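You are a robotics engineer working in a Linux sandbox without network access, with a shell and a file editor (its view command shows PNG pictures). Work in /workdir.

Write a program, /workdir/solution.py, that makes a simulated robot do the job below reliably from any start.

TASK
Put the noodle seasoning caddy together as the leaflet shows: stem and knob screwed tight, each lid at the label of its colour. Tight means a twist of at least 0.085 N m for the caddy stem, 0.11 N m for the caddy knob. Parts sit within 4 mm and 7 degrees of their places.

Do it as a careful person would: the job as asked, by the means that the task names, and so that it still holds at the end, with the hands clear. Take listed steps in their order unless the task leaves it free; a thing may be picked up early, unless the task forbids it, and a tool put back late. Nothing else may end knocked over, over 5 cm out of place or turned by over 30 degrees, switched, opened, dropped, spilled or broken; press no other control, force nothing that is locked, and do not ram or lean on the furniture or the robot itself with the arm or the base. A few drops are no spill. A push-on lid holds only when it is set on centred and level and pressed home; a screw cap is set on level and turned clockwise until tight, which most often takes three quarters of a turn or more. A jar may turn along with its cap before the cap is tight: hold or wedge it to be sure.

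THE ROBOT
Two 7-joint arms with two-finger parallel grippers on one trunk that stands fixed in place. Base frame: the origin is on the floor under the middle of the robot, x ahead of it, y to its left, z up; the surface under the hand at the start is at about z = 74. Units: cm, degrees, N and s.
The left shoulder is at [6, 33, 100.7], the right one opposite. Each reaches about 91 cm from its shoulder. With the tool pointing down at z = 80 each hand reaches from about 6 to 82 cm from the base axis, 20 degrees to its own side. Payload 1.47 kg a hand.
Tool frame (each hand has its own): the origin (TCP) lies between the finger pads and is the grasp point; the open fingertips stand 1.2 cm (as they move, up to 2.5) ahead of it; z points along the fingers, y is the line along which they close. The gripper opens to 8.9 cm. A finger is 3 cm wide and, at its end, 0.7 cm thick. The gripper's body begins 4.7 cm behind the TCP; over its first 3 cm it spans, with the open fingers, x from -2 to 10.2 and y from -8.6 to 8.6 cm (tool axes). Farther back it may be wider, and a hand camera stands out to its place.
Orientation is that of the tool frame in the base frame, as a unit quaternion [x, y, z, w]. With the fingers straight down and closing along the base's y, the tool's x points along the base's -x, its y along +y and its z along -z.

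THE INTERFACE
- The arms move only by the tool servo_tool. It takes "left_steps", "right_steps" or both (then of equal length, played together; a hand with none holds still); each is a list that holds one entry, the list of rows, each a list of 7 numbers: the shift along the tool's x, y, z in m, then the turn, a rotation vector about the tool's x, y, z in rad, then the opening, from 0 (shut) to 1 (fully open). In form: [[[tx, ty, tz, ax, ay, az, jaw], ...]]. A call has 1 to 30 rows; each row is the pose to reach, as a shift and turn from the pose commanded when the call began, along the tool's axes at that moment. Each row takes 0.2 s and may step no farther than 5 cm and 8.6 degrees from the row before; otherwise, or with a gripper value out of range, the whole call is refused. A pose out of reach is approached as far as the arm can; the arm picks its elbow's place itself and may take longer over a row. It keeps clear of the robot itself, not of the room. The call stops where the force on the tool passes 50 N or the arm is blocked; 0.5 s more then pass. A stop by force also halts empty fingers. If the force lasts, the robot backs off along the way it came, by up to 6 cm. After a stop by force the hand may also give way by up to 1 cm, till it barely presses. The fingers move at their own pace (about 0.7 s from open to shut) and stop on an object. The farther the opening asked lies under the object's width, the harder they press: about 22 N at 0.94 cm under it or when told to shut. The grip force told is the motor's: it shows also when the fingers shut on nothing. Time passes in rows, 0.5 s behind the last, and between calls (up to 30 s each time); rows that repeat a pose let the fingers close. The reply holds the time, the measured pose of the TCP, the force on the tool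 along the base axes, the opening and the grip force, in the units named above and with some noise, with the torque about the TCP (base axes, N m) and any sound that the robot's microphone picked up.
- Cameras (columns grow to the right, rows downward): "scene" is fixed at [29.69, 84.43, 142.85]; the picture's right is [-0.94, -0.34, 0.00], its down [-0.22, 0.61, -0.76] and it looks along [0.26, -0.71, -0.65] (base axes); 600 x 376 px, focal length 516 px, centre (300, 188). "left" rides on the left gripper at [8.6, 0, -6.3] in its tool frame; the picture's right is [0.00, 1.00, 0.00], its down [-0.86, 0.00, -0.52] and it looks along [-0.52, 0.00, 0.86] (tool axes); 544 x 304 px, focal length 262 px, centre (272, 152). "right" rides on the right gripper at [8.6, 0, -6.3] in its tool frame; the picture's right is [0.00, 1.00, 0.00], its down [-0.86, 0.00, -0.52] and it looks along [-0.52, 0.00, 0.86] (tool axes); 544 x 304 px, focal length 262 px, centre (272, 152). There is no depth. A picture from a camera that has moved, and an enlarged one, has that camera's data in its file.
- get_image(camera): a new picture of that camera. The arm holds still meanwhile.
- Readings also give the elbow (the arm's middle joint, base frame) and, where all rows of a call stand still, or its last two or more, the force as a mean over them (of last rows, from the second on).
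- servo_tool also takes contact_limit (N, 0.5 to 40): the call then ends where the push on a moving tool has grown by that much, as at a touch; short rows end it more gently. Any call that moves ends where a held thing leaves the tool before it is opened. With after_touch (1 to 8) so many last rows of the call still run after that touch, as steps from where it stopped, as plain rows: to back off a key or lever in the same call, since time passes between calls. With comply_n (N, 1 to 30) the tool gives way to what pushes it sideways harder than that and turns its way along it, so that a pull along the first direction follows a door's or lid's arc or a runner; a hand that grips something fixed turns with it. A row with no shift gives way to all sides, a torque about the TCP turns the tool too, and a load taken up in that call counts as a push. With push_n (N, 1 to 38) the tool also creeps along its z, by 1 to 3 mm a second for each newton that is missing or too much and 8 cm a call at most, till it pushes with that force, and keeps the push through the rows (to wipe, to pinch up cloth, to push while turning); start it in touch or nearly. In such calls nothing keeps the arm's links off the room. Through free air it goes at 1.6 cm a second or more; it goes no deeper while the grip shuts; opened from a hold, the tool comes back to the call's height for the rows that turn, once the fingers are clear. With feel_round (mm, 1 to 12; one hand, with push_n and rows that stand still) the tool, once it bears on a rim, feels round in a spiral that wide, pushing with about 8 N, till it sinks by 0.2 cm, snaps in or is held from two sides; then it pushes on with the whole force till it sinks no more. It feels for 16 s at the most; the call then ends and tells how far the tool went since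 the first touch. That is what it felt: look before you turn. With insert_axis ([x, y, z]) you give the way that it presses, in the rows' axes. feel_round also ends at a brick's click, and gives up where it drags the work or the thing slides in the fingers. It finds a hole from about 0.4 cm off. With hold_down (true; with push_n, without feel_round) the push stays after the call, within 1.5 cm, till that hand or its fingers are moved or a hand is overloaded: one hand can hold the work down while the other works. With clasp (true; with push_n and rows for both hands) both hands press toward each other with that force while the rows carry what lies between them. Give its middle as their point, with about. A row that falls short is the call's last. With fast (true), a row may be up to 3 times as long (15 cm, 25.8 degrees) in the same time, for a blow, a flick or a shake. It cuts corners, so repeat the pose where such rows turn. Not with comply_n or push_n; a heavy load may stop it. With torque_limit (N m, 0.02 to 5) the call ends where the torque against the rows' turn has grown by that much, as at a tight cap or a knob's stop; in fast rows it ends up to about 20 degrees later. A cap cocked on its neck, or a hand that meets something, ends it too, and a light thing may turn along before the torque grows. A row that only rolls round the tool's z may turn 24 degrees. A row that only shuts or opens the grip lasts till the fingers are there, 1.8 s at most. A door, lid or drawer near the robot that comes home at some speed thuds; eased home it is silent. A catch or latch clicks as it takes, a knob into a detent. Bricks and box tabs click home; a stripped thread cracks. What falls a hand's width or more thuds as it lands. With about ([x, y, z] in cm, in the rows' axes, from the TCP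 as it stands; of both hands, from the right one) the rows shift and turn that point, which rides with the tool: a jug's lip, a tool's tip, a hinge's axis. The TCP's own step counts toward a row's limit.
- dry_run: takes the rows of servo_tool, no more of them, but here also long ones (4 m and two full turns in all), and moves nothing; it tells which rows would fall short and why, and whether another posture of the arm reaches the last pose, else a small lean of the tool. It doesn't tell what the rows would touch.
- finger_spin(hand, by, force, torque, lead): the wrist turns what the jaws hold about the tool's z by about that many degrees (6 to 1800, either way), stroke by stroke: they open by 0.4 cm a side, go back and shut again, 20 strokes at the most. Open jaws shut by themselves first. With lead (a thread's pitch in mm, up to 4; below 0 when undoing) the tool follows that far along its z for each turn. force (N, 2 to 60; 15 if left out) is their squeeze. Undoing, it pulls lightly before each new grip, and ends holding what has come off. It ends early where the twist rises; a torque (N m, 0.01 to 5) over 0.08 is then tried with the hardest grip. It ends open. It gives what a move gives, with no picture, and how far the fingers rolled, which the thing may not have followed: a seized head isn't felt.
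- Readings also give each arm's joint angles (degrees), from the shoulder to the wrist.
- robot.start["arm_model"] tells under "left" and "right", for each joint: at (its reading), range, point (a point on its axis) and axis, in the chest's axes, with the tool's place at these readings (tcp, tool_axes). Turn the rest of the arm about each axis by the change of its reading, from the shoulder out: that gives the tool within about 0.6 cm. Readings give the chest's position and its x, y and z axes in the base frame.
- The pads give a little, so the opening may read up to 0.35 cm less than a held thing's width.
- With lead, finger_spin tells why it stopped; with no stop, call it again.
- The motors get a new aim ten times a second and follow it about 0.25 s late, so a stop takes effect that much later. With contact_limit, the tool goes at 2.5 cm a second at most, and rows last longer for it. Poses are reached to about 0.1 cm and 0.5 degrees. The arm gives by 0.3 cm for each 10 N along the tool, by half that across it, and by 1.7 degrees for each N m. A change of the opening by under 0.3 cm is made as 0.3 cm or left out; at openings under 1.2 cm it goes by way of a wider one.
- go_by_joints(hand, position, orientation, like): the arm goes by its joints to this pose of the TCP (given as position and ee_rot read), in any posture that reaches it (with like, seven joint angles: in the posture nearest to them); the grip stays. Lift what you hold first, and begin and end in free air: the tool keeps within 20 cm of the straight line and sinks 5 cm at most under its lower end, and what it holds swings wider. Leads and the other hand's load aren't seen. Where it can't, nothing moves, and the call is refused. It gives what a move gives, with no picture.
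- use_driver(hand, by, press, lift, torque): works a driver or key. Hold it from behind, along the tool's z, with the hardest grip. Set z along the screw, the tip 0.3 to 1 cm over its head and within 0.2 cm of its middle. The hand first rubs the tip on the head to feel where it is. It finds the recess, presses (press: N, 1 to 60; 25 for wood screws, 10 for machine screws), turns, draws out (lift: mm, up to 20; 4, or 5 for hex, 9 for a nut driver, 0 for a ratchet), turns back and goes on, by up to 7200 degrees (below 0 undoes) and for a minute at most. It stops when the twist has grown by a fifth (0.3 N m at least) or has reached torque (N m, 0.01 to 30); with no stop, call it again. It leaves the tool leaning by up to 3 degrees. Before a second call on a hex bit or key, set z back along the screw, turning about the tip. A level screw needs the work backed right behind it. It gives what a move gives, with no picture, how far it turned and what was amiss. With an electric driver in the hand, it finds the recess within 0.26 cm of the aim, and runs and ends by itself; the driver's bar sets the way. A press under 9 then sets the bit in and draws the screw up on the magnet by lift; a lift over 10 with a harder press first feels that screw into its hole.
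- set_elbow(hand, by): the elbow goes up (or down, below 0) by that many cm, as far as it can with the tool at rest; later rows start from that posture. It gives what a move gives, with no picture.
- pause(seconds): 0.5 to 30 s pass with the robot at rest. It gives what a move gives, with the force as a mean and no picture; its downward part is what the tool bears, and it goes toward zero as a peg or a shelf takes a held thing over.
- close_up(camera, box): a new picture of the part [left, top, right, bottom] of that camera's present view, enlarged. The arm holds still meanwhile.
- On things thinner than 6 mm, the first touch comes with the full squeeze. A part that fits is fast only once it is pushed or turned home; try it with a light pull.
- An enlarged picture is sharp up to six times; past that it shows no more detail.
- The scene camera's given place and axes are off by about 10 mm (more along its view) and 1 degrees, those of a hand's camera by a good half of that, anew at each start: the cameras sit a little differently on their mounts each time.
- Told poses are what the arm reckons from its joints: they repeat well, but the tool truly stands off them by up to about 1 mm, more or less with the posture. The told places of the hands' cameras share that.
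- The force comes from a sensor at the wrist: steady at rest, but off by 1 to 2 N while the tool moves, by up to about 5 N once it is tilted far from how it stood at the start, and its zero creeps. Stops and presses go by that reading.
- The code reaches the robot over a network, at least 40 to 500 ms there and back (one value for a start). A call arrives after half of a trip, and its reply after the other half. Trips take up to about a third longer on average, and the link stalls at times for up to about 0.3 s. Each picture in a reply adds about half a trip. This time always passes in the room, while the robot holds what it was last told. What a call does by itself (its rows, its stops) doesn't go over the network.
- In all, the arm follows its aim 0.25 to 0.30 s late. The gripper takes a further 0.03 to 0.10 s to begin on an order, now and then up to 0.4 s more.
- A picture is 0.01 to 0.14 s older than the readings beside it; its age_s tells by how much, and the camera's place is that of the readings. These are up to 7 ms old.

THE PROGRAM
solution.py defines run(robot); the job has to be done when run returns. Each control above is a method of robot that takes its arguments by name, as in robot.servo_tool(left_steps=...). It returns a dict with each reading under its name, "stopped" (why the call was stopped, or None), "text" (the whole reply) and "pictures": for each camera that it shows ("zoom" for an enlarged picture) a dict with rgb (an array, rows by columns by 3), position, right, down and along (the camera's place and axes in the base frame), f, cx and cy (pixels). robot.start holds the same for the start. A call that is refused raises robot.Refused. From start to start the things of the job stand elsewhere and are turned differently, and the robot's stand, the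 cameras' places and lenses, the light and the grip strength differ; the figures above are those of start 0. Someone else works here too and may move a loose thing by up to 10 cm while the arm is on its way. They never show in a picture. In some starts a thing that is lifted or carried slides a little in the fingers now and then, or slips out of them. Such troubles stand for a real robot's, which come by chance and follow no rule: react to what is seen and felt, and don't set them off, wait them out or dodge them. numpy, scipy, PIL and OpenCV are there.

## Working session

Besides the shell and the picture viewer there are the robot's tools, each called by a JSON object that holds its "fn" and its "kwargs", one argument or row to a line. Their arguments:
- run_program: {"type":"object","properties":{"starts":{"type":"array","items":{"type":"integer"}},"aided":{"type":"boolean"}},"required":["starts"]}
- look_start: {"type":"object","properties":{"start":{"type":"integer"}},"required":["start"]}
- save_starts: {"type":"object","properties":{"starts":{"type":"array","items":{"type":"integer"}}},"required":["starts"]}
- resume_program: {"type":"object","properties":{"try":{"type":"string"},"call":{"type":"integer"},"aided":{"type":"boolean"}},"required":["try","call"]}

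Start 0 reads:
clock: 0.0
left_position: [48.06, 33.86, 102.89]
left_ee_rot: [-0.001, 1.0, 0.002, 0.0]
left_ft_force: [0.0, 0.0, 0.0]
left_moment: [0.0, 0.0, 0.0]
left_opening: 8.89
left_grasp_force: 0.2
left_joint angles: [72.6, -27.9, -61.1, 117.5, -24.9, 78.1, -159.9]
left_elbow: [7.0, 45.3, 127.81]
right_position: [37.93, -9.74, 106.22]
right_ee_rot: [-0.003, 1.0, -0.001, 0.001]
right_ft_force: [0.0, 0.0, 0.0]
right_moment: [0.0, 0.0, 0.0]
right_opening: 8.89
right_grasp_force: 0.0
right_joint angles: [50.1, -16.8, -11.9, 118.1, -3.6, 78.3, -140.9]
right_elbow: [4.59, -36.41, 130.21]
chest position: [-0.01, 0.01, 100.69]
chest axes: [[1.0, 0.0, 0.0], [0.0, 1.0, 0.0], [0.0, 0.0, 1.0]]
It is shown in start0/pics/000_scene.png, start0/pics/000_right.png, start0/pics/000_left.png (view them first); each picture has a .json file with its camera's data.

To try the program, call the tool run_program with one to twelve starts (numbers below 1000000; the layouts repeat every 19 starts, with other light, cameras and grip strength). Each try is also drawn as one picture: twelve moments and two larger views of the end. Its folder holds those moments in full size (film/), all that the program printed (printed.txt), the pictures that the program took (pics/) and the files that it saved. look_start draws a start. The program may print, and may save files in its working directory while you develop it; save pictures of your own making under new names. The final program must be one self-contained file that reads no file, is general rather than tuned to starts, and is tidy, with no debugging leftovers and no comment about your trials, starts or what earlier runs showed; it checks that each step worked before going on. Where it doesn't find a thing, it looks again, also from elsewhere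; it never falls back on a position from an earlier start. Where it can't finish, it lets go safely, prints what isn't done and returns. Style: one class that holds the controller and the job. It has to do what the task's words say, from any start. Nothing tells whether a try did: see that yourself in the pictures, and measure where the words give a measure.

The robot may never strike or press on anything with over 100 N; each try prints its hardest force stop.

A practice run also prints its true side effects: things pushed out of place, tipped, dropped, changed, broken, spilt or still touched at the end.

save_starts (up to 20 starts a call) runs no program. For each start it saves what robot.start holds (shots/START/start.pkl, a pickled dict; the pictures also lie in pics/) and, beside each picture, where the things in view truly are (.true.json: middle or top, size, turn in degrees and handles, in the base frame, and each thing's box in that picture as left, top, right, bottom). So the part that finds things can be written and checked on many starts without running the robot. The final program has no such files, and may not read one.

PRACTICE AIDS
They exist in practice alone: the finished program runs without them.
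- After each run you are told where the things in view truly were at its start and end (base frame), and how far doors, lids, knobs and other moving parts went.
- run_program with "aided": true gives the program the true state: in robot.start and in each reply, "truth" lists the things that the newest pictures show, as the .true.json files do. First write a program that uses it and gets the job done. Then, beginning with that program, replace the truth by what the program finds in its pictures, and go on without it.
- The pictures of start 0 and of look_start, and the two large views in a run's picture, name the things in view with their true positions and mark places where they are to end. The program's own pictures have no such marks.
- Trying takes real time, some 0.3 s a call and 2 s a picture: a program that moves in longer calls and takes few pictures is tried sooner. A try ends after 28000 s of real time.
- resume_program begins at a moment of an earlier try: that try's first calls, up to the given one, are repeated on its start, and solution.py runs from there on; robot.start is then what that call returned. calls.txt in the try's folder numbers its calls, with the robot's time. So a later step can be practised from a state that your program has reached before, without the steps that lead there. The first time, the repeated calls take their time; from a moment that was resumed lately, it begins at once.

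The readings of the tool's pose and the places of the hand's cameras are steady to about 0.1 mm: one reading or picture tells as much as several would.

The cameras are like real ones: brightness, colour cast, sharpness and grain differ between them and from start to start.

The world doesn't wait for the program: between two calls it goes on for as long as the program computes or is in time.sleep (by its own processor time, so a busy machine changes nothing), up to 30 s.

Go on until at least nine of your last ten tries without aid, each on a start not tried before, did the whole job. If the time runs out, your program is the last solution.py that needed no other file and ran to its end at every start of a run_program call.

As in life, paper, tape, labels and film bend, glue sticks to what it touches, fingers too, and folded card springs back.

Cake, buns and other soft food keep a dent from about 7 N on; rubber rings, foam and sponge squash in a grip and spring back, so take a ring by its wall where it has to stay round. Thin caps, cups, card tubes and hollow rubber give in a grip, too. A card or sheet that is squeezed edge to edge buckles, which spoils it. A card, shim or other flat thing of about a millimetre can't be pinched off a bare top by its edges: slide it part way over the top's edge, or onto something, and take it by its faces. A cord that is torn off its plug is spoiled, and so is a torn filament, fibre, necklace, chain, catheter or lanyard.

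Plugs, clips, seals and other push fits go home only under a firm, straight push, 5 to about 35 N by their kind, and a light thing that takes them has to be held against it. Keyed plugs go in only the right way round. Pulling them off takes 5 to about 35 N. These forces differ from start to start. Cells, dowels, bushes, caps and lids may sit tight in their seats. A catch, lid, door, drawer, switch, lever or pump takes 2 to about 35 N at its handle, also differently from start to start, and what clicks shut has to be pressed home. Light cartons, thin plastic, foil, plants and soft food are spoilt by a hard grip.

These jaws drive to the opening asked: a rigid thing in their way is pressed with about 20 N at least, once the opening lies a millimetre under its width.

```bash
cd /workdir; ls -laR . | head -50; cat start0/pics/*.json; nproc; free -g
```

```text
.:
total 16
drwxr-xr-x  4 agent agent 4096 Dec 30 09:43 .
drwxr-xr-x 22 root  root  4096 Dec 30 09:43 ..
drwxr-xr-x  2 agent agent 4096 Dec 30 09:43 pics
drwxr-xr-x  3 agent agent 4096 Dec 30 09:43 start0

./pics:
total 8
drwxr-xr-x 2 agent agent 4096 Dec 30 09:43 .
drwxr-xr-x 4 agent agent 4096 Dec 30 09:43 ..

./start0:
total 12
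drwxr-xr-x 3 agent agent 4096 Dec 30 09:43 .
drwxr-xr-x 4 agent agent 4096 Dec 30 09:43 ..
drwxr-xr-x 2 agent agent 4096 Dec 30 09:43 pics

./start0/pics:
total 840
drwxr-xr-x 2 agent agent   4096 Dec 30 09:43 .
drwxr-xr-x 3 agent agent   4096 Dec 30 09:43 ..
-rw-r--r-- 1 agent agent    193 Jan  1  1970 000_left.json
-rw-r--r-- 1 agent agent 254131 Jan  1  1970 000_left.png
-rw-r--r-- 1 agent agent    191 Jan  1  1970 000_right.json
-rw-r--r-- 1 agent agent 237471 Jan  1  1970 000_right.png
-rw-r--r-- 1 agent agent    197 Jan  1  1970 000_scene.json
-rw-r--r-- 1 agent agent 343200 Jan  1  1970 000_scene.png
{"position": [39.42, 33.85, 109.04], "right": [-0.0021, 1.0, 0.0033], "down": [0.8555, 0.0001, 0.5178], "along": [0.5178, 0.0039, -0.8555], "f": 262.5, "cx": 272.0, "cy": 152.0, "age_s": 0.019}{"position": [29.21, -9.84, 112.53], "right": [-0.0056, 1.0, -0.0], "down": [0.8552, 0.0047, 0.5183], "along": [0.5183, 0.0029, -0.8552], "f": 262.5, "cx": 272.0, "cy": 152.0, "age_s": 0.024}{"position": [29.69, 84.43, 142.85], "right": [-0.9396, -0.3422, 0.0], "down": [-0.2227, 0.6115, -0.7593], "along": [0.2598, -0.7134, -0.6508], "f": 516.5, "cx": 300.0, "cy": 188.0, "age_s": 0.081}2
               total        used        free      shared  buff/cache   available
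Mem:               3           0           3           0           0           3
Swap:              0           0           0
```

View /workdir/start0/pics/000_scene.png

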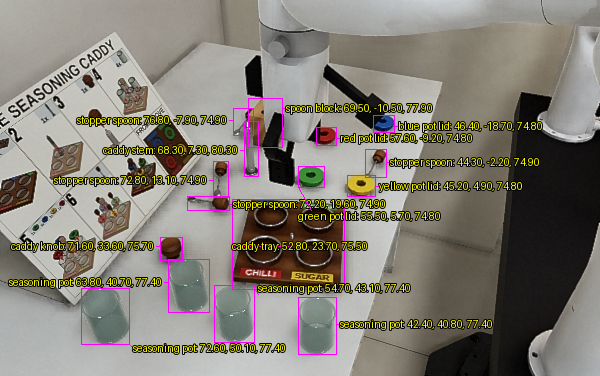

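View /workdir/start0/pics/000_right.png

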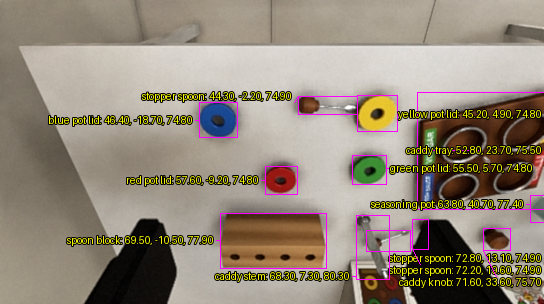

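View /workdir/start0/pics/000_left.png

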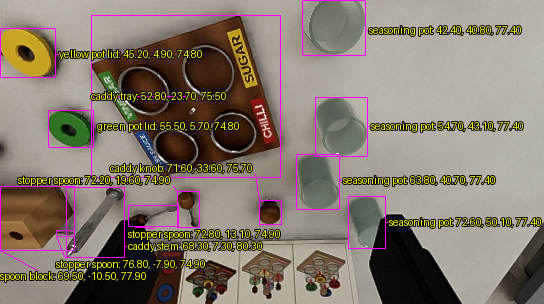

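{"fn": "save_starts", "kwargs": {
  "starts": [0,1,2,3,4,5,6,7,8,9,10,11,12,13,14,15,16,17,18]
}}

```text
shots/0: start.pkl, pics/000_scene.true.json, pics/000_right.true.json, pics/000_left.true.json
shots/1: start.pkl, pics/000_scene.true.json, pics/000_right.true.json, pics/000_left.true.json
shots/2: start.pkl, pics/000_scene.true.json, pics/000_right.true.json, pics/000_left.true.json
shots/3: start.pkl, pics/000_scene.true.json, pics/000_right.true.json, pics/000_left.true.json
shots/4: start.pkl, pics/000_scene.true.json, pics/000_right.true.json, pics/000_left.true.json
shots/5: start.pkl, pics/000_scene.true.json, pics/000_right.true.json, pics/000_left.true.json
shots/6: start.pkl, pics/000_scene.true.json, pics/000_right.true.json, pics/000_left.true.json
shots/7: start.pkl, pics/000_scene.true.json, pics/000_right.true.json, pics/000_left.true.json
shots/8: start.pkl, pics/000_scene.true.json, pics/000_right.true.json, pics/000_left.true.json
shots/9: start.pkl, pics/000_scene.true.json, pics/000_right.true.json, pics/000_left.true.json
shots/10: start.pkl, pics/000_scene.true.json, pics/000_right.true.json, pics/000_left.true.json
shots/11: start.pkl, pics/000_scene.true.json, pics/000_right.true.json, pics/000_left.true.json
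shots/12: start.pkl, pics/000_scene.true.json, pics/000_right.true.json, pics/000_left.true.json
shots/13: start.pkl, pics/000_scene.true.json, pics/000_right.true.json, pics/000_left.true.json
shots/14: start.pkl, pics/000_scene.true.json, pics/000_right.true.json, pics/000_left.true.json
shots/15: start.pkl, pics/000_scene.true.json, pics/000_right.true.json, pics/000_left.true.json
shots/16: start.pkl, pics/000_scene.true.json, pics/000_right.true.json, pics/000_left.true.json
shots/17: start.pkl, pics/000_scene.true.json, pics/000_right.true.json, pics/000_left.true.json
shots/18: start.pkl, pics/000_scene.true.json, pics/000_right.true.json, pics/000_left.true.json
```

```bash
cd /workdir; ls -R shots/0; cat shots/0/pics/000_scene.true.json; echo; python3 -c "
import pickle
d=pickle.load(open('shots/0/start.pkl','rb'))
for k,v in d.items():
    if k=='pictures':
        for c,p in v.items(): print(c,{a:(b if a!='rgb' else b.shape) for a,b in p.items()})
    else: print(k,v)
"; python3 -V; python3 -c "
import numpy,scipy,cv2,PIL;print(numpy.__version__,scipy.__version__,cv2.__version__,PIL.__version__)"; pip list 2>/dev/null
```

```text
shots/0:
pics
start.pkl

shots/0/pics:
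000_left.json
000_left.png
000_left.true.json
000_right.json
000_right.png
000_right.true.json
000_scene.json
000_scene.png
000_scene.true.json
{"time_s": 0.0, "things": [{"name": "caddy tray", "centre": [52.8, 23.7, 75.5], "size": [18.0, 19.6, 3.0], "yaw": -165.0, "tilt": 0, "foot_top_z": [74.0, 77.0], "box": [232, 199, 344, 289]}, {"name": "seasoning pot", "centre": [63.8, 40.7, 77.4], "size": [5.4, 5.4, 6.8], "yaw": -61.0, "tilt": 0, "foot_top_z": [74.0, 80.8], "box": [168, 259, 209, 312]}, {"name": "red pot lid", "centre": [57.6, -9.2, 74.8], "size": [5.5, 5.5, 1.6], "yaw": 119.0, "tilt": 0, "foot_top_z": [74.0, 75.6], "box": [316, 127, 336, 145]}, {"name": "stopper spoon", "centre": [72.8, 13.1, 74.9], "size": [2.5, 2.5, 8.9], "yaw": 19.0, "tilt": 81, "foot_top_z": [73.0, 76.8], "box": [213, 161, 228, 197]}, {"name": "seasoning pot", "centre": [72.6, 50.1, 77.4], "size": [5.4, 5.4, 6.8], "yaw": -77.0, "tilt": 0, "foot_top_z": [74.0, 80.8], "box": [81, 288, 129, 344]}, {"name": "yellow pot lid", "centre": [45.2, 4.9, 74.8], "size": [5.5, 5.5, 1.6], "yaw": 140.0, "tilt": 0, "foot_top_z": [74.0, 75.6], "box": [347, 175, 375, 196]}, {"name": "stopper spoon", "centre": [44.3, -2.2, 74.9], "size": [2.5, 2.5, 8.9], "yaw": -6.0, "tilt": 82, "foot_top_z": [72.8, 76.9], "box": [365, 149, 386, 177]}, {"name": "seasoning pot", "centre": [42.4, 40.8, 77.4], "size": [5.4, 5.4, 6.8], "yaw": 139.0, "tilt": 0, "foot_top_z": [74.0, 80.8], "box": [298, 297, 336, 354]}, {"name": "blue pot lid", "centre": [46.4, -18.7, 74.8], "size": [5.5, 5.5, 1.6], "yaw": 74.0, "tilt": 0, "foot_top_z": [74.0, 75.6], "box": [373, 115, 394, 132]}, {"name": "stopper spoon", "centre": [72.2, 19.6, 74.9], "size": [2.5, 2.5, 8.9], "yaw": -90.0, "tilt": 81, "foot_top_z": [73.0, 76.8], "box": [187, 196, 229,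 210]}, {"name": "seasoning pot", "centre": [54.7, 43.1, 77.4], "size": [5.4, 5.4, 6.8], "yaw": 101.0, "tilt": 0, "foot_top_z": [74.0, 80.8], "box": [214, 285, 254, 342]}, {"name": "green pot lid", "centre": [55.5, 5.7, 74.8], "size": [5.5, 5.5, 1.6], "yaw": 82.0, "tilt": 0, "foot_top_z": [74.0, 75.6], "box": [298, 166, 324, 187]}, {"name": "stopper spoon", "centre": [76.8, -7.9, 74.9], "size": [2.5, 2.5, 8.9], "yaw": -6.0, "tilt": 81, "foot_top_z": [73.0, 76.8], "box": [233, 108, 253, 135]}, {"name": "caddy stem", "centre": [68.3, 7.3, 80.3], "size": [2.8, 2.8, 12.5], "yaw": -99.0, "tilt": 0, "foot_top_z": [74.0, 86.5], "box": [244, 121, 258, 176]}, {"name": "caddy knob", "centre": [71.6, 33.6, 75.7], "size": [3.6, 3.6, 3.4], "yaw": -127.0, "tilt": 0, "foot_top_z": [74.0, 77.4], "box": [160, 237, 182, 260]}, {"name": "spoon block", "centre": [69.5, -10.5, 77.9], "size": [18.0, 6.0, 7.8], "yaw": -90.0, "tilt": 0, "foot_top_z": [74.0, 81.8], "box": [248, 98, 282, 147]}]}
stopped None
text clock: 0.0
left_position: [48.06, 33.86, 102.89]
left_ee_rot: [-0.001, 1.0, 0.002, 0.0]
left_ft_force: [0.0, 0.0, 0.0]
left_moment: [0.0, 0.0, 0.0]
left_opening: 8.89
left_grasp_force: 0.2
left_joint angles: [72.6, -27.9, -61.1, 117.5, -24.9, 78.1, -159.9]
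left_elbow: [7.0, 45.3, 127.81]
right_position: [37.93, -9.74, 106.22]
right_ee_rot: [-0.003, 1.0, -0.001, 0.001]
right_ft_force: [0.0, 0.0, 0.0]
right_moment: [0.0, 0.0, 0.0]
right_opening: 8.89
right_grasp_force: 0.0
right_joint angles: [50.1, -16.8, -11.9, 118.1, -3.6, 78.3, -140.9]
right_elbow: [4.59, -36.41, 130.21]
chest position: [-0.01, 0.01, 100.69]
chest axes: [[1.0, 0.0, 0.0], [0.0, 1.0, 0.0], [0.0, 0.0, 1.0]]
clock 0.0
left_position [48.06, 33.86, 102.89]
left_ee_rot [-0.001, 1.0, 0.002, 0.0]
left_ft_force [0.0, 0.0, 0.0]
left_moment [0.0, 0.0, 0.0]
left_opening 8.89
left_grasp_force 0.2
left_joint angles [72.6, -27.9, -61.1, 117.5, -24.9, 78.1, -159.9]
left_elbow [7.0, 45.3, 127.81]
right_position [37.93, -9.74, 106.22]
right_ee_rot [-0.003, 1.0, -0.001, 0.001]
right_ft_force [0.0, 0.0, 0.0]
right_moment [0.0, 0.0, 0.0]
right_opening 8.89
right_grasp_force 0.0
right_joint angles [50.1, -16.8, -11.9, 118.1, -3.6, 78.3, -140.9]
right_elbow [4.59, -36.41, 130.21]
chest position [-0.01, 0.01, 100.69]
chest axes [[1.0, 0.0, 0.0], [0.0, 1.0, 0.0], [0.0, 0.0, 1.0]]
scene {'position': array([ 29.69,  84.43, 142.85]), 'right': array([-0.9396, -0.3422,  0.    ]), 'down': array([-0.2227,  0.6115, -0.7593]), 'along': array([ 0.2598, -0.7134, -0.6508]), 'f': 516.5, 'cx': 300.0, 'cy': 188.0, 'age_s': 0.081, 'rgb': (376, 600, 3)}
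right {'position': array([ 29.21,  -9.84, 112.53]), 'right': array([-0.0056,  1.    , -0.    ]), 'down': array([0.8552, 0.0047, 0.5183]), 'along': array([ 0.5183,  0.0029, -0.8552]), 'f': 262.5, 'cx': 272.0, 'cy': 152.0, 'age_s': 0.024, 'rgb': (304, 544, 3)}
left {'position': array([ 39.42,  33.85, 109.04]), 'right': array([-0.0021,  1.    ,  0.0033]), 'down': array([8.555e-01, 1.000e-04, 5.178e-01]), 'along': array([ 0.5178,  0.0039, -0.8555]), 'f': 262.5, 'cx': 272.0, 'cy': 152.0, 'age_s': 0.019, 'rgb': (304, 544, 3)}
arm_model {'left': {'at': [72.6, -27.91, -61.12, 117.45, -24.92, 78.08, -159.9], 'range': [[-175.0, 175.0], [-116.0, 118.0], [-175.0, 175.0], [-3.0, 181.0], [-175.0, 175.0], [-95.0, 178.0], [-175.0, 175.0]], 'point': [[6.0, 33.0, 0.0], [6.0, 33.0, 0.0], [1.9, 46.09, 25.89], [6.96, 45.32, 27.08], [40.92, 36.41, 26.88], [40.92, 36.41, 26.88], [48.06, 33.83, 17.18]], 'axis': [[0.0, 0.0, -1.0], [0.9542, 0.2991, 0.0], [0.14, -0.4466, -0.8837], [0.2293, 0.8829, -0.4098], [-0.9193, 0.3348, 0.2068], [0.3428, 0.9394, 0.0027], [-0.0006, -0.0026, 1.0]], 'slides': [False, False, False, False, False, False, False], 'tcp': [48.07, 33.87, 2.2], 'tool_axes': [[-1.0, -0.0009, -0.0006], [-0.0009, 1.0, 0.0026], [0.0006, 0.0026, -1.0]]}, 'right': {'at': [50.06, -16.77, -11.95, 118.09, -3.58, 78.34, -140.93], 'range': [[-175.0, 175.0], [-116.0, 118.0], [-175.0, 175.0], [-3.0, 181.0], [-175.0, 175.0], [-95.0, 178.0], [-175.0, 175.0]], 'point': [[6.0, -33.0, 0.0], [6.0, -33.0, 0.0], [0.57, -39.48, 28.05], [4.56, -36.41, 29.54], [32.02, -14.53, 30.2], [32.02, -14.53, 30.2], [37.91, -9.73, 20.5]], 'axis': [[0.0, 0.0, 1.0], [-0.7667, 0.642, 0.0], [-0.1853, -0.2213, 0.9575], [-0.6228, 0.7801, 0.0597], [0.7578, 0.6205, -0.2018], [-0.6338, 0.7735, -0.0014], [0.0011, -0.0009, -1.0]],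 'slides': [False, False, False, False, False, False, False], 'tcp': [37.93, -9.74, 5.52], 'tool_axes': [[-1.0, -0.0044, -0.0011], [-0.0044, 1.0, -0.0009], [0.0011, -0.0009, -1.0]]}}
Python 3.13.15
2.3.5 1.16.1 4.12.0 12.3.0
```

```bash
cd /workdir; mkdir -p v; cat > mont.py <<'E'
import sys
from PIL import Image
def mont(files,out,cols,scale=1):
    ims=[Image.open(f).convert('RGB') for f in files]
    ims=[i.resize((int(i.width*scale),int(i.height*scale)),Image.LANCZOS) for i in ims]
    w=max(i.width for i in ims);h=max(i.height for i in ims)
    rows=(len(ims)+cols-1)//cols
    M=Image.new('RGB',(w*cols,h*rows))
    for k,i in enumerate(ims): M.paste(i,((k%cols)*w,(k//cols)*h))
    M.save(out)
if __name__=='__main__':
    mont(sys.argv[4:],sys.argv[1],int(sys.argv[2]),float(sys.argv[3]))
E
python3 mont.py v/a.png 3 1 shots/{0..8}/pics/000_scene.png; python3 mont.py v/b.png 3 1 shots/{9..18}/pics/000_scene.png;  python3 mont.py v/c.png 1 3 shots/0/pics/000_scene.png
```

```text
(no output)
```

View /workdir/v/a.png

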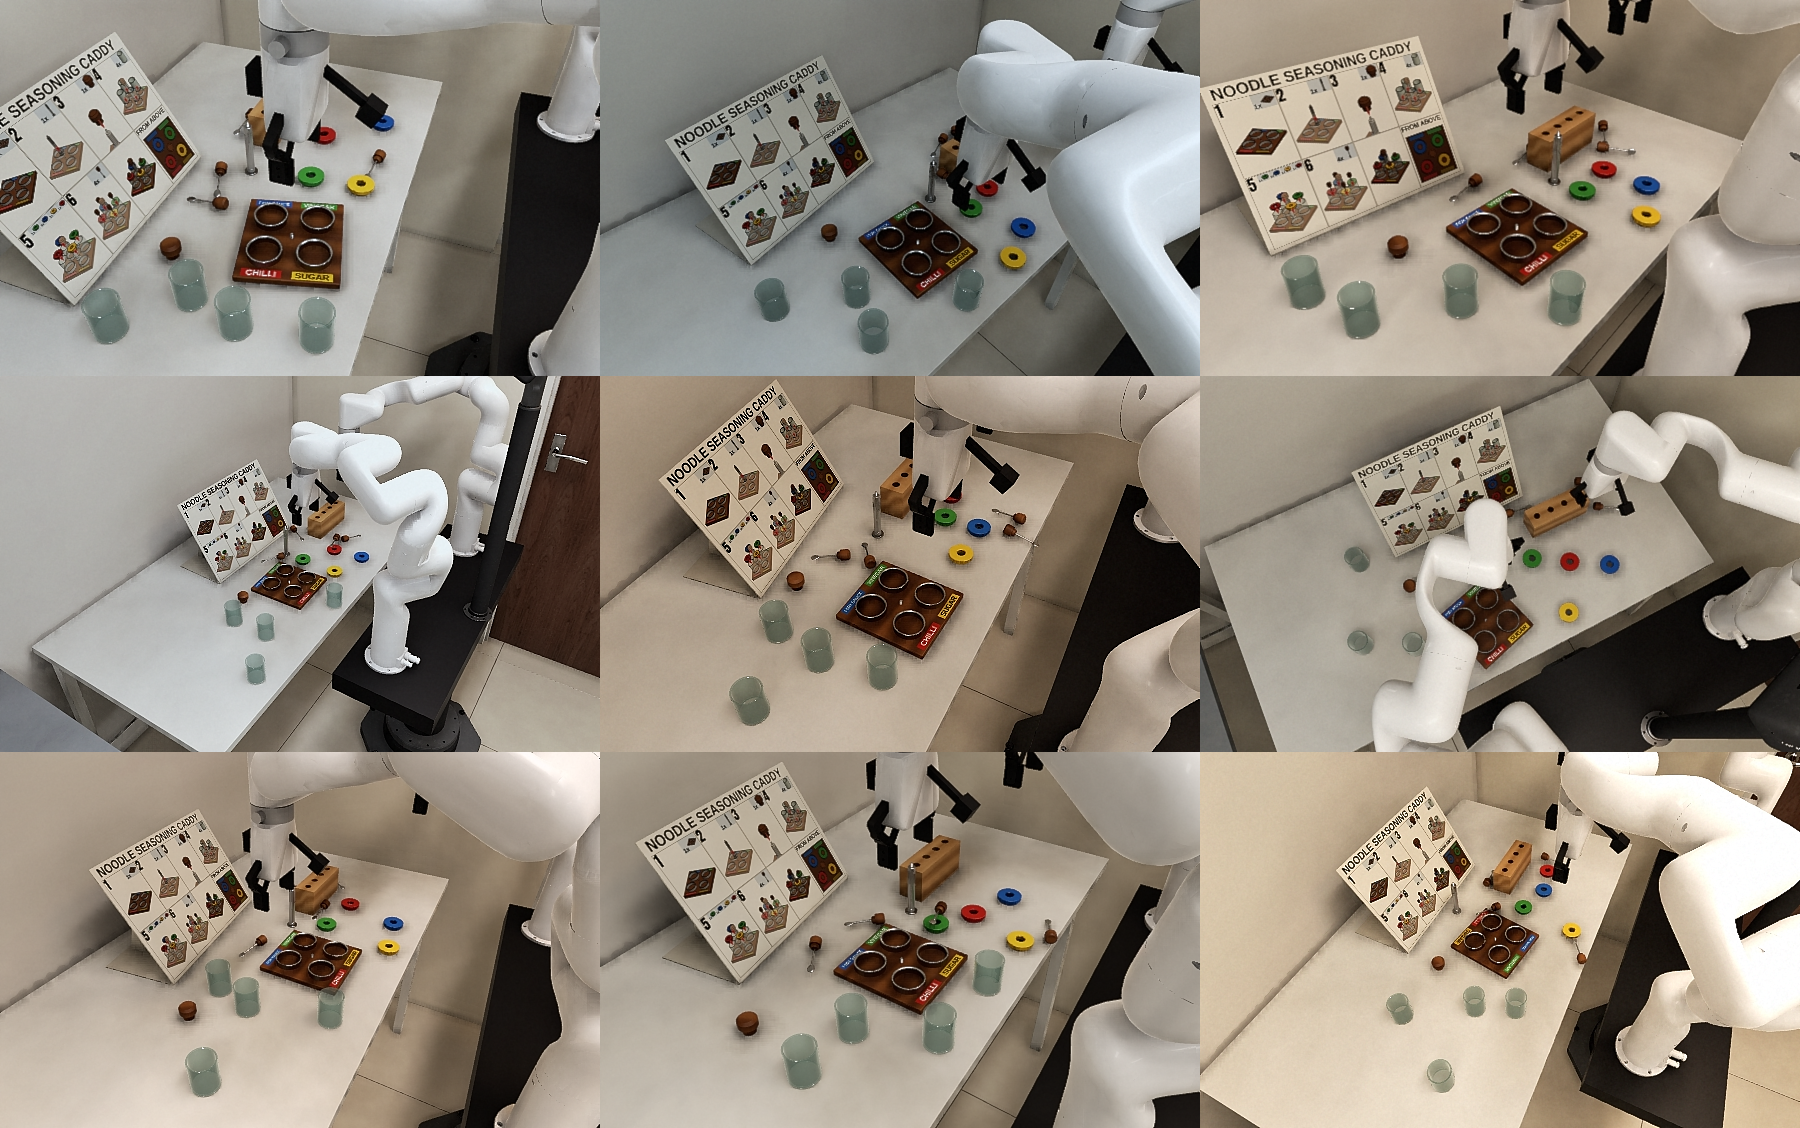

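View /workdir/v/c.png

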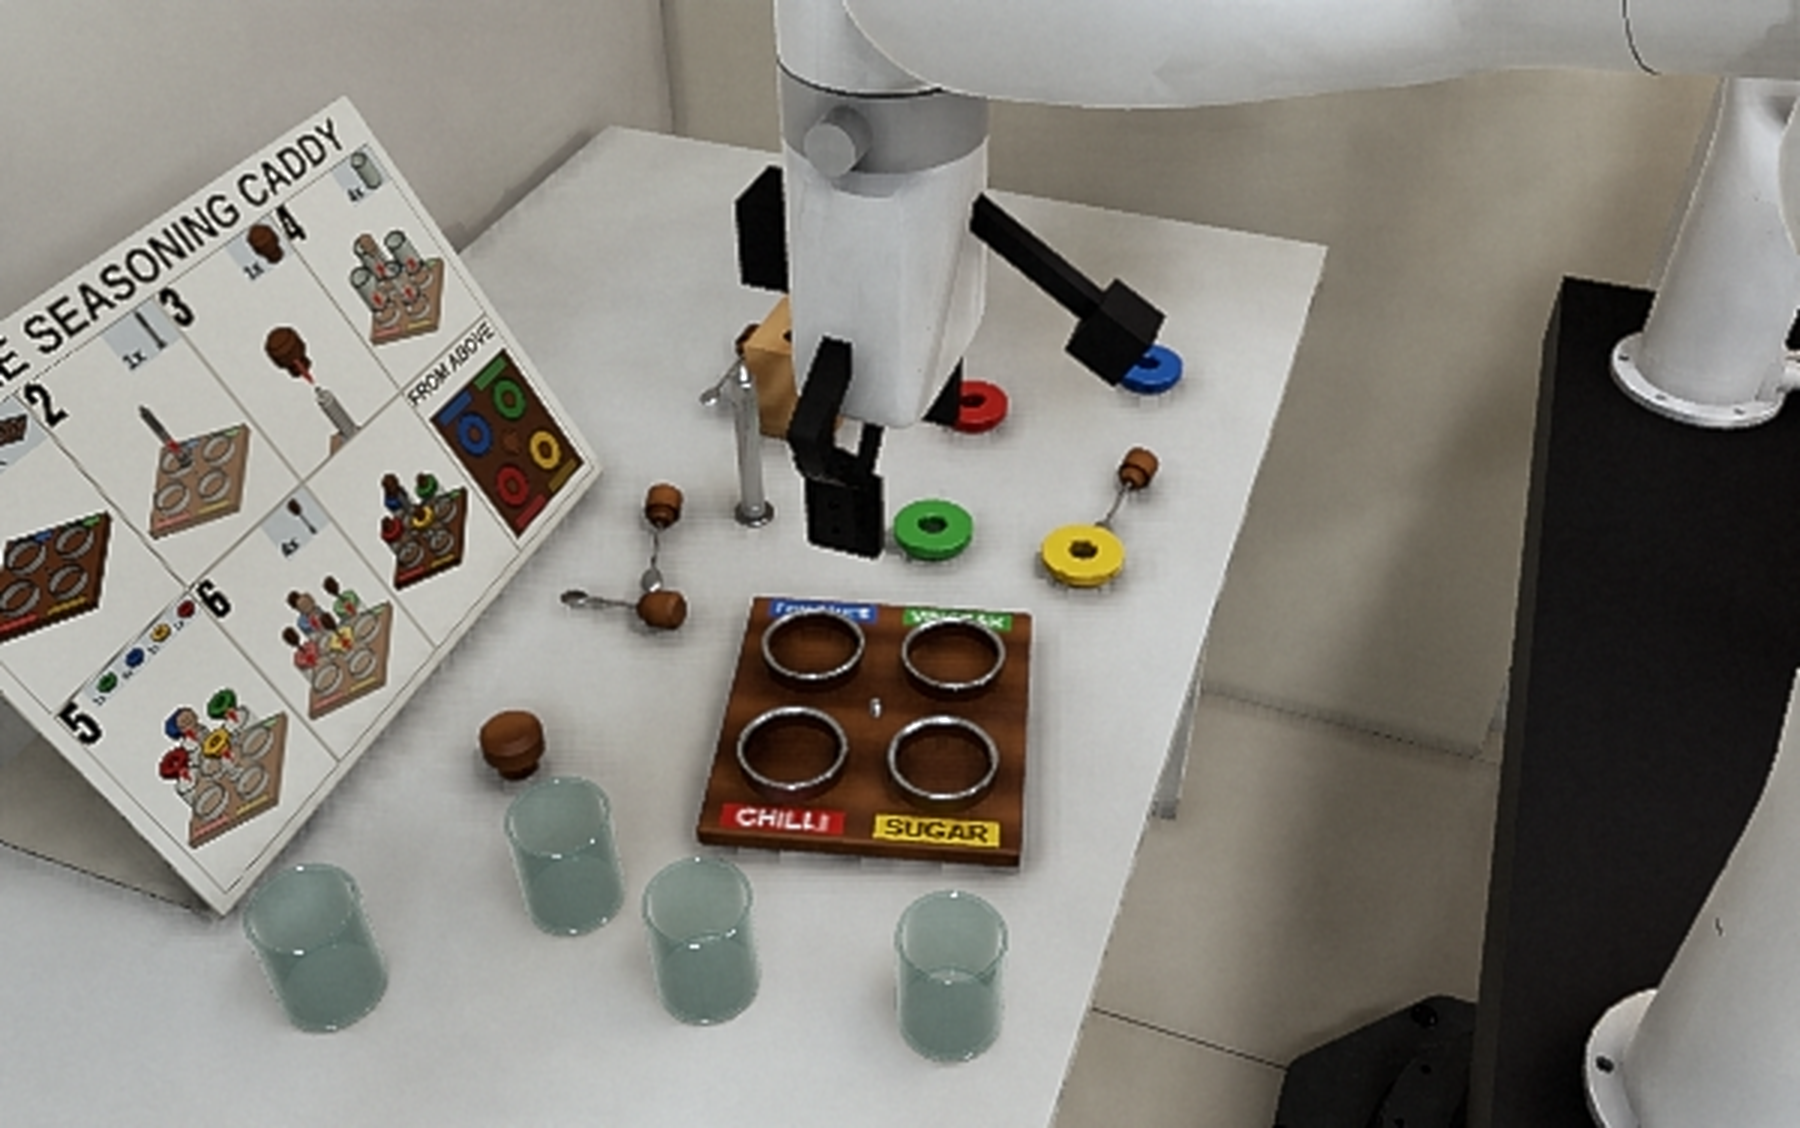

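```bash
cd /workdir; cat > lay.py <<'E'
import json,pickle,numpy as np,cv2
def things(s):
    out=[]
    for c in('scene','left','right'):
        for t in json.load(open(f'shots/{s}/pics/000_{c}.true.json'))['things']:
            if not any(t['name']==o['name'] and t['centre']==o['centre'] for o in out): out.append(t)
    return out
if __name__=='__main__':
  ims=[]
  for s in range(19):
    T=things(s); d=pickle.load(open(f'shots/{s}/start.pkl','rb'))
    print(s,len(T),d['left_position'],d['right_position'],d['chest position'],d['pictures']['scene']['position'],round(d['pictures']['scene']['f']),d['pictures']['left']['f'],d['pictures']['right']['f'],d['pictures']['left']['rgb'].shape)
    for t in T:
        if t['name'] in('caddy tray','caddy stem','spoon block','caddy knob'):print('   ',t['name'],t['centre'],t['size'],t['yaw'],t['tilt'])
    im=np.full((300,480,3),255,np.uint8)
    P=lambda x,y:(int(280-y*4.5),int(300-(x-28)*4.5))
    for y in range(-40,61,10): cv2.line(im,P(20,y),P(100,y),(220,220,220) if y else (150,150,150))
    for x in range(30,100,10): cv2.line(im,P(x,-50),P(x,70),(220,220,220)); cv2.putText(im,str(x),P(x,61),0,.35,(0,0,0))
    for t in T:
        x,y,z=t['centre'];n=t['name'];a=np.radians(t['yaw'])
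        if n in('caddy tray','spoon block'):
            u=np.array([np.cos(a),np.sin(a)])*t['size'][0]/2;v=np.array([-np.sin(a),np.cos(a)])*t['size'][1]/2
            cv2.polylines(im,[np.array([P(*(np.array([x,y])+i*u+j*v)) for i,j in((1,1),(1,-1),(-1,-1),(-1,1))])],True,(0,70,140),2)
        elif 'spoon' in n:
            u=np.array([np.cos(a),np.sin(a)])*4.4
            cv2.line(im,P(x-u[0],y-u[1]),P(x+u[0],y+u[1]),(0,0,0),2);cv2.circle(im,P(x,y),3,(0,0,0),-1)
        else:
            col={'red':(0,0,255),'yellow':(0,200,230),'blue':(255,0,0),'green':(0,160,0),'seasoning':(170,170,100)}.get(n.split()[0],(0,70,140) if 'knob' in n else (120,120,120))
            cv2.circle(im,P(x,y),int(t['size'][0]*2.25),col,-1)
    cv2.putText(im,str(s),(440,20),0,.6,(0,0,0));cv2.rectangle(im,(0,0),(479,299),(0,0,0))
    ims.append(im)
  ims.append(ims[0]*0)
  cv2.imwrite('v/lay.png',np.vstack([np.hstack(ims[i:i+4]) for i in range(0,20,4)]))
E
python3 lay.py
```

```text
0 16 [48.06, 33.86, 102.89] [37.93, -9.74, 106.22] [-0.01, 0.01, 100.69] [ 29.69  84.43 142.85] 516 262.5 262.5 (304, 544, 3)
    caddy tray [52.8, 23.7, 75.5] [18.0, 19.6, 3.0] -165.0 0
    caddy stem [68.3, 7.3, 80.3] [2.8, 2.8, 12.5] -99.0 0
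    caddy knob [71.6, 33.6, 75.7] [3.6, 3.6, 3.4] -127.0 0
    spoon block [69.5, -10.5, 77.9] [18.0, 6.0, 7.8] -90.0 0
1 16 [46.21, 23.66, 98.52] [44.1, -13.99, 103.3] [-0.0, 0.0, 100.69] [ 15.19  71.46 151.19] 434 262.5 262.5 (304, 544, 3)
    caddy tray [57.3, 26.2, 75.5] [18.0, 19.6, 3.0] -92.0 0
    caddy stem [66.1, 13.1, 80.3] [2.8, 2.8, 12.5] -103.0 0
    caddy knob [72.5, 38.8, 75.7] [3.6, 3.6, 3.4] -85.0 0
    spoon block [69.5, -5.5, 77.9] [18.0, 6.0, 7.8] -90.0 0
2 16 [43.35, 16.14, 101.33] [44.1, -13.96, 105.97] [-0.0, -0.0, 100.7] [ -1.09  78.22 136.86] 510 262.5 262.5 (304, 544, 3)
    caddy tray [43.4, 19.4, 75.5] [18.0, 19.6, 3.0] -94.0 0
    caddy stem [48.4, 0.6, 80.3] [2.8, 2.8, 12.5] -98.0 0
    caddy knob [55.6, 37.2, 75.7] [3.6, 3.6, 3.4] 167.0 0
    spoon block [54.5, -10.5, 77.9] [18.0, 6.0, 7.8] -90.0 0
3 16 [42.4, 18.65, 103.58] [49.07, -20.56, 99.26] [-0.01, 0.01, 100.69] [-30.08 132.93 185.1 ] 516 262.5 262.5 (304, 544, 3)
    caddy tray [48.1, 20.3, 75.5] [18.0, 19.6, 3.0] -88.0 0
    caddy stem [59.5, 5.1, 80.3] [2.8, 2.8, 12.5] -88.0 0
    caddy knob [56.6, 34.8, 75.7] [3.6, 3.6, 3.4] 151.0 0
    spoon block [56.6, -19.1, 77.9] [18.0, 6.0, 7.8] -92.0 0
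4 16 [40.15, 23.01, 106.55] [44.43, -13.06, 102.86] [0.01, -0.01, 100.68] [ 15.85  79.42 155.8 ] 516 262.5 262.5 (304, 544, 3)
    caddy tray [48.7, 18.6, 75.5] [18.0, 19.6, 3.0] -92.0 0
    caddy stem [64.1, 1.1, 80.3] [2.8, 2.8, 12.5] -52.0 0
    caddy knob [70.9, 23.5, 75.7] [3.6, 3.6, 3.4] 69.0 0
    spoon block [64.5, -15.5, 77.9] [18.0, 6.0, 7.8] -90.0 0
5 16 [39.75, 23.71, 106.63] [45.46, -8.69, 103.96] [0.0, -0.0, 100.71] [  6.19  39.42 216.13] 516 262.5 262.5 (304, 544, 3)
    caddy tray [35.6, 26.9, 75.5] [18.0, 19.6, 3.0] -75.0 0
    caddy stem [59.6, 19.7, 80.3] [2.8, 2.8, 12.5] -102.0 0
    caddy knob [54.0, 41.5, 75.7] [3.6, 3.6, 3.4] -162.0 0
    spoon block [54.5, -5.5, 77.9] [18.0, 6.0, 7.8] -90.0 0
6 16 [60.28, 20.24, 98.41] [42.08, -19.31, 108.21] [0.0, -0.02, 100.69] [ 23.08  79.55 136.19] 412 262.5 262.5 (304, 544, 3)
    caddy tray [57.2, 8.3, 75.5] [18.0, 19.6, 3.0] -89.0 0
    caddy stem [69.6, -4.3, 80.3] [2.8, 2.8, 12.5] -93.0 0
    caddy knob [71.9, 37.0, 75.7] [3.6, 3.6, 3.4] -140.0 0
7 16 [43.66, 15.4, 104.12] [37.11, -12.47, 108.1] [0.01, 0.01, 100.7] [  6.13  74.16 141.88] 516 262.5 262.5 (304, 544, 3)
    caddy tray [48.0, 10.0, 75.5] [18.0, 19.6, 3.0] -90.0 0
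    caddy stem [56.6, -7.2, 80.3] [2.8, 2.8, 12.5] -115.0 0
    caddy knob [61.0, 37.6, 75.7] [3.6, 3.6, 3.4] -154.0 0
    spoon block [59.5, -20.5, 77.9] [18.0, 6.0, 7.8] -90.0 0
8 16 [35.63, 16.25, 108.99] [43.83, -14.93, 105.46] [-0.01, 0.01, 100.71] [ 22.96  78.82 162.2 ] 373 262.5 262.5 (304, 544, 3)
    caddy tray [52.2, 18.5, 75.5] [18.0, 19.6, 3.0] 81.0 0
    caddy stem [68.7, 12.2, 80.3] [2.8, 2.8, 12.5] -54.0 0
    caddy knob [62.9, 32.9, 75.7] [3.6, 3.6, 3.4] 171.0 0
    spoon block [59.5, -10.5, 77.9] [18.0, 6.0, 7.8] -90.0 0
9 16 [37.96, 9.52, 108.08] [39.32, -24.44, 107.09] [0.0, -0.01, 100.7] [ 19.54  67.16 161.23] 355 262.5 262.5 (304, 544, 3)
    caddy tray [52.9, 17.1, 75.5] [18.0, 19.6, 3.0] 63.0 0
    caddy stem [58.0, -4.4, 80.3] [2.8, 2.8, 12.5] -125.0 0
    caddy knob [57.9, 33.8, 75.7] [3.6, 3.6, 3.4] 64.0 0
    spoon block [61.9, -19.3, 77.9] [18.0, 6.0, 7.8] -82.0 0
10 16 [43.21, 31.35, 106.18] [43.84, -14.84, 100.79] [-0.0, -0.01, 100.71] [  0.83 -25.07 160.27] 464 262.5 262.5 (304, 544, 3)
    caddy tray [45.1, 25.2, 75.5] [18.0, 19.6, 3.0] -89.0 0
    caddy stem [56.6, 8.4, 80.3] [2.8, 2.8, 12.5] -92.0 0
    caddy knob [55.3, 42.1, 75.7] [3.6, 3.6, 3.4] 158.0 0
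    spoon block [52.4, -12.1, 77.9] [18.0, 6.0, 7.8] -99.0 0
11 16 [41.52, 20.49, 107.0] [44.39, -13.02, 104.94] [-0.0, 0.01, 100.69] [ 19.44  84.37 136.69] 444 262.5 262.5 (304, 544, 3)
    caddy tray [54.2, 28.1, 75.5] [18.0, 19.6, 3.0] -4.0 0
    caddy stem [65.0, 2.5, 80.3] [2.8, 2.8, 12.5] -107.0 0
    caddy knob [70.6, 30.9, 75.7] [3.6, 3.6, 3.4] 32.0 0
    spoon block [72.5, -14.6, 77.9] [18.0, 6.0, 7.8] -91.0 0
12 16 [39.77, 23.62, 109.07] [45.17, -10.13, 99.69] [0.01, -0.01, 100.68] [  9.77  75.7  140.96] 424 262.5 262.5 (304, 544, 3)
    caddy tray [56.7, 26.2, 75.5] [18.0, 19.6, 3.0] -93.0 0
    caddy stem [74.8, 10.2, 80.3] [2.8, 2.8, 12.5] -116.0 0
    caddy knob [73.9, 31.6, 75.7] [3.6, 3.6, 3.4] 65.0 0
    spoon block [73.2, -7.9, 77.9] [18.0, 6.0, 7.8] -92.0 0
13 16 [43.55, 15.59, 98.93] [44.16, -14.12, 104.81] [-0.0, 0.02, 100.7] [  6.84  83.28 144.88] 455 262.5 262.5 (304, 544, 3)
    caddy tray [50.4, 27.8, 75.5] [18.0, 19.6, 3.0] -3.0 0
    caddy stem [66.1, 16.4, 80.3] [2.8, 2.8, 12.5] -118.0 0
    caddy knob [64.8, 33.3, 75.7] [3.6, 3.6, 3.4] 12.0 0
    spoon block [57.3, -6.6, 77.9] [18.0, 6.0, 7.8] -100.0 0
14 16 [51.75, 3.18, 99.2] [39.0, -24.94, 105.64] [0.01, -0.0, 100.71] [ 39.81  88.11 139.93] 456 262.5 262.5 (304, 544, 3)
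    caddy tray [53.6, 9.5, 75.5] [18.0, 19.6, 3.0] 110.0 0
    caddy stem [60.1, -6.9, 80.3] [2.8, 2.8, 12.5] -79.0 0
    caddy knob [63.5, 32.5, 75.7] [3.6, 3.6, 3.4] -8.0 0
    spoon block [59.5, -20.5, 77.9] [18.0, 6.0, 7.8] -90.0 0
15 16 [43.14, 16.77, 99.97] [41.27, -20.89, 102.6] [0.01, 0.01, 100.68] [ 16.84  83.05 144.79] 417 262.5 262.5 (304, 544, 3)
    caddy tray [59.2, 14.8, 75.5] [18.0, 19.6, 3.0] -109.0 0
    caddy stem [70.8, -0.8, 80.3] [2.8, 2.8, 12.5] -119.0 0
    caddy knob [63.5, 33.1, 75.7] [3.6, 3.6, 3.4] -176.0 0
    spoon block [62.6, -15.8, 77.9] [18.0, 6.0, 7.8] -90.0 0
16 16 [49.06, 29.24, 98.88] [43.38, -15.96, 103.25] [0.01, 0.01, 100.69] [  1.87  84.8  135.47] 438 262.5 262.5 (304, 544, 3)
    caddy tray [41.1, 22.1, 75.5] [18.0, 19.6, 3.0] 176.0 0
    caddy stem [54.5, 3.9, 80.3] [2.8, 2.8, 12.5] -95.0 0
    caddy knob [57.7, 31.2, 75.7] [3.6, 3.6, 3.4] -89.0 0
    spoon block [52.5, -15.6, 77.9] [18.0, 6.0, 7.8] -88.0 0
17 15 [48.92, 41.37, 99.49] [44.68, -12.34, 102.73] [0.01, -0.0, 100.69] [ 31.54  88.45 146.62] 360 262.5 262.5 (304, 544, 3)
    caddy tray [58.1, 27.9, 75.5] [18.0, 19.6, 3.0] -92.0 0
    caddy stem [70.0, 10.7, 80.3] [2.8, 2.8, 12.5] -112.0 0
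    caddy knob [66.4, 43.7, 75.7] [3.6, 3.6, 3.4] 96.0 0
    spoon block [69.5, -5.5, 77.9] [18.0, 6.0, 7.8] -90.0 0
18 16 [45.63, 7.9, 98.62] [38.68, -25.4, 107.22] [0.0, -0.01, 100.71] [ 14.91  66.56 156.5 ] 475 262.5 262.5 (304, 544, 3)
    caddy tray [50.4, 14.0, 75.5] [18.0, 19.6, 3.0] -91.0 0
    caddy stem [55.6, -13.5, 80.3] [2.8, 2.8, 12.5] -109.0 0
    caddy knob [69.5, 27.3, 75.7] [3.6, 3.6, 3.4] -72.0 0
    spoon block [64.5, -20.5, 77.9] [18.0, 6.0, 7.8] -90.0 0
```

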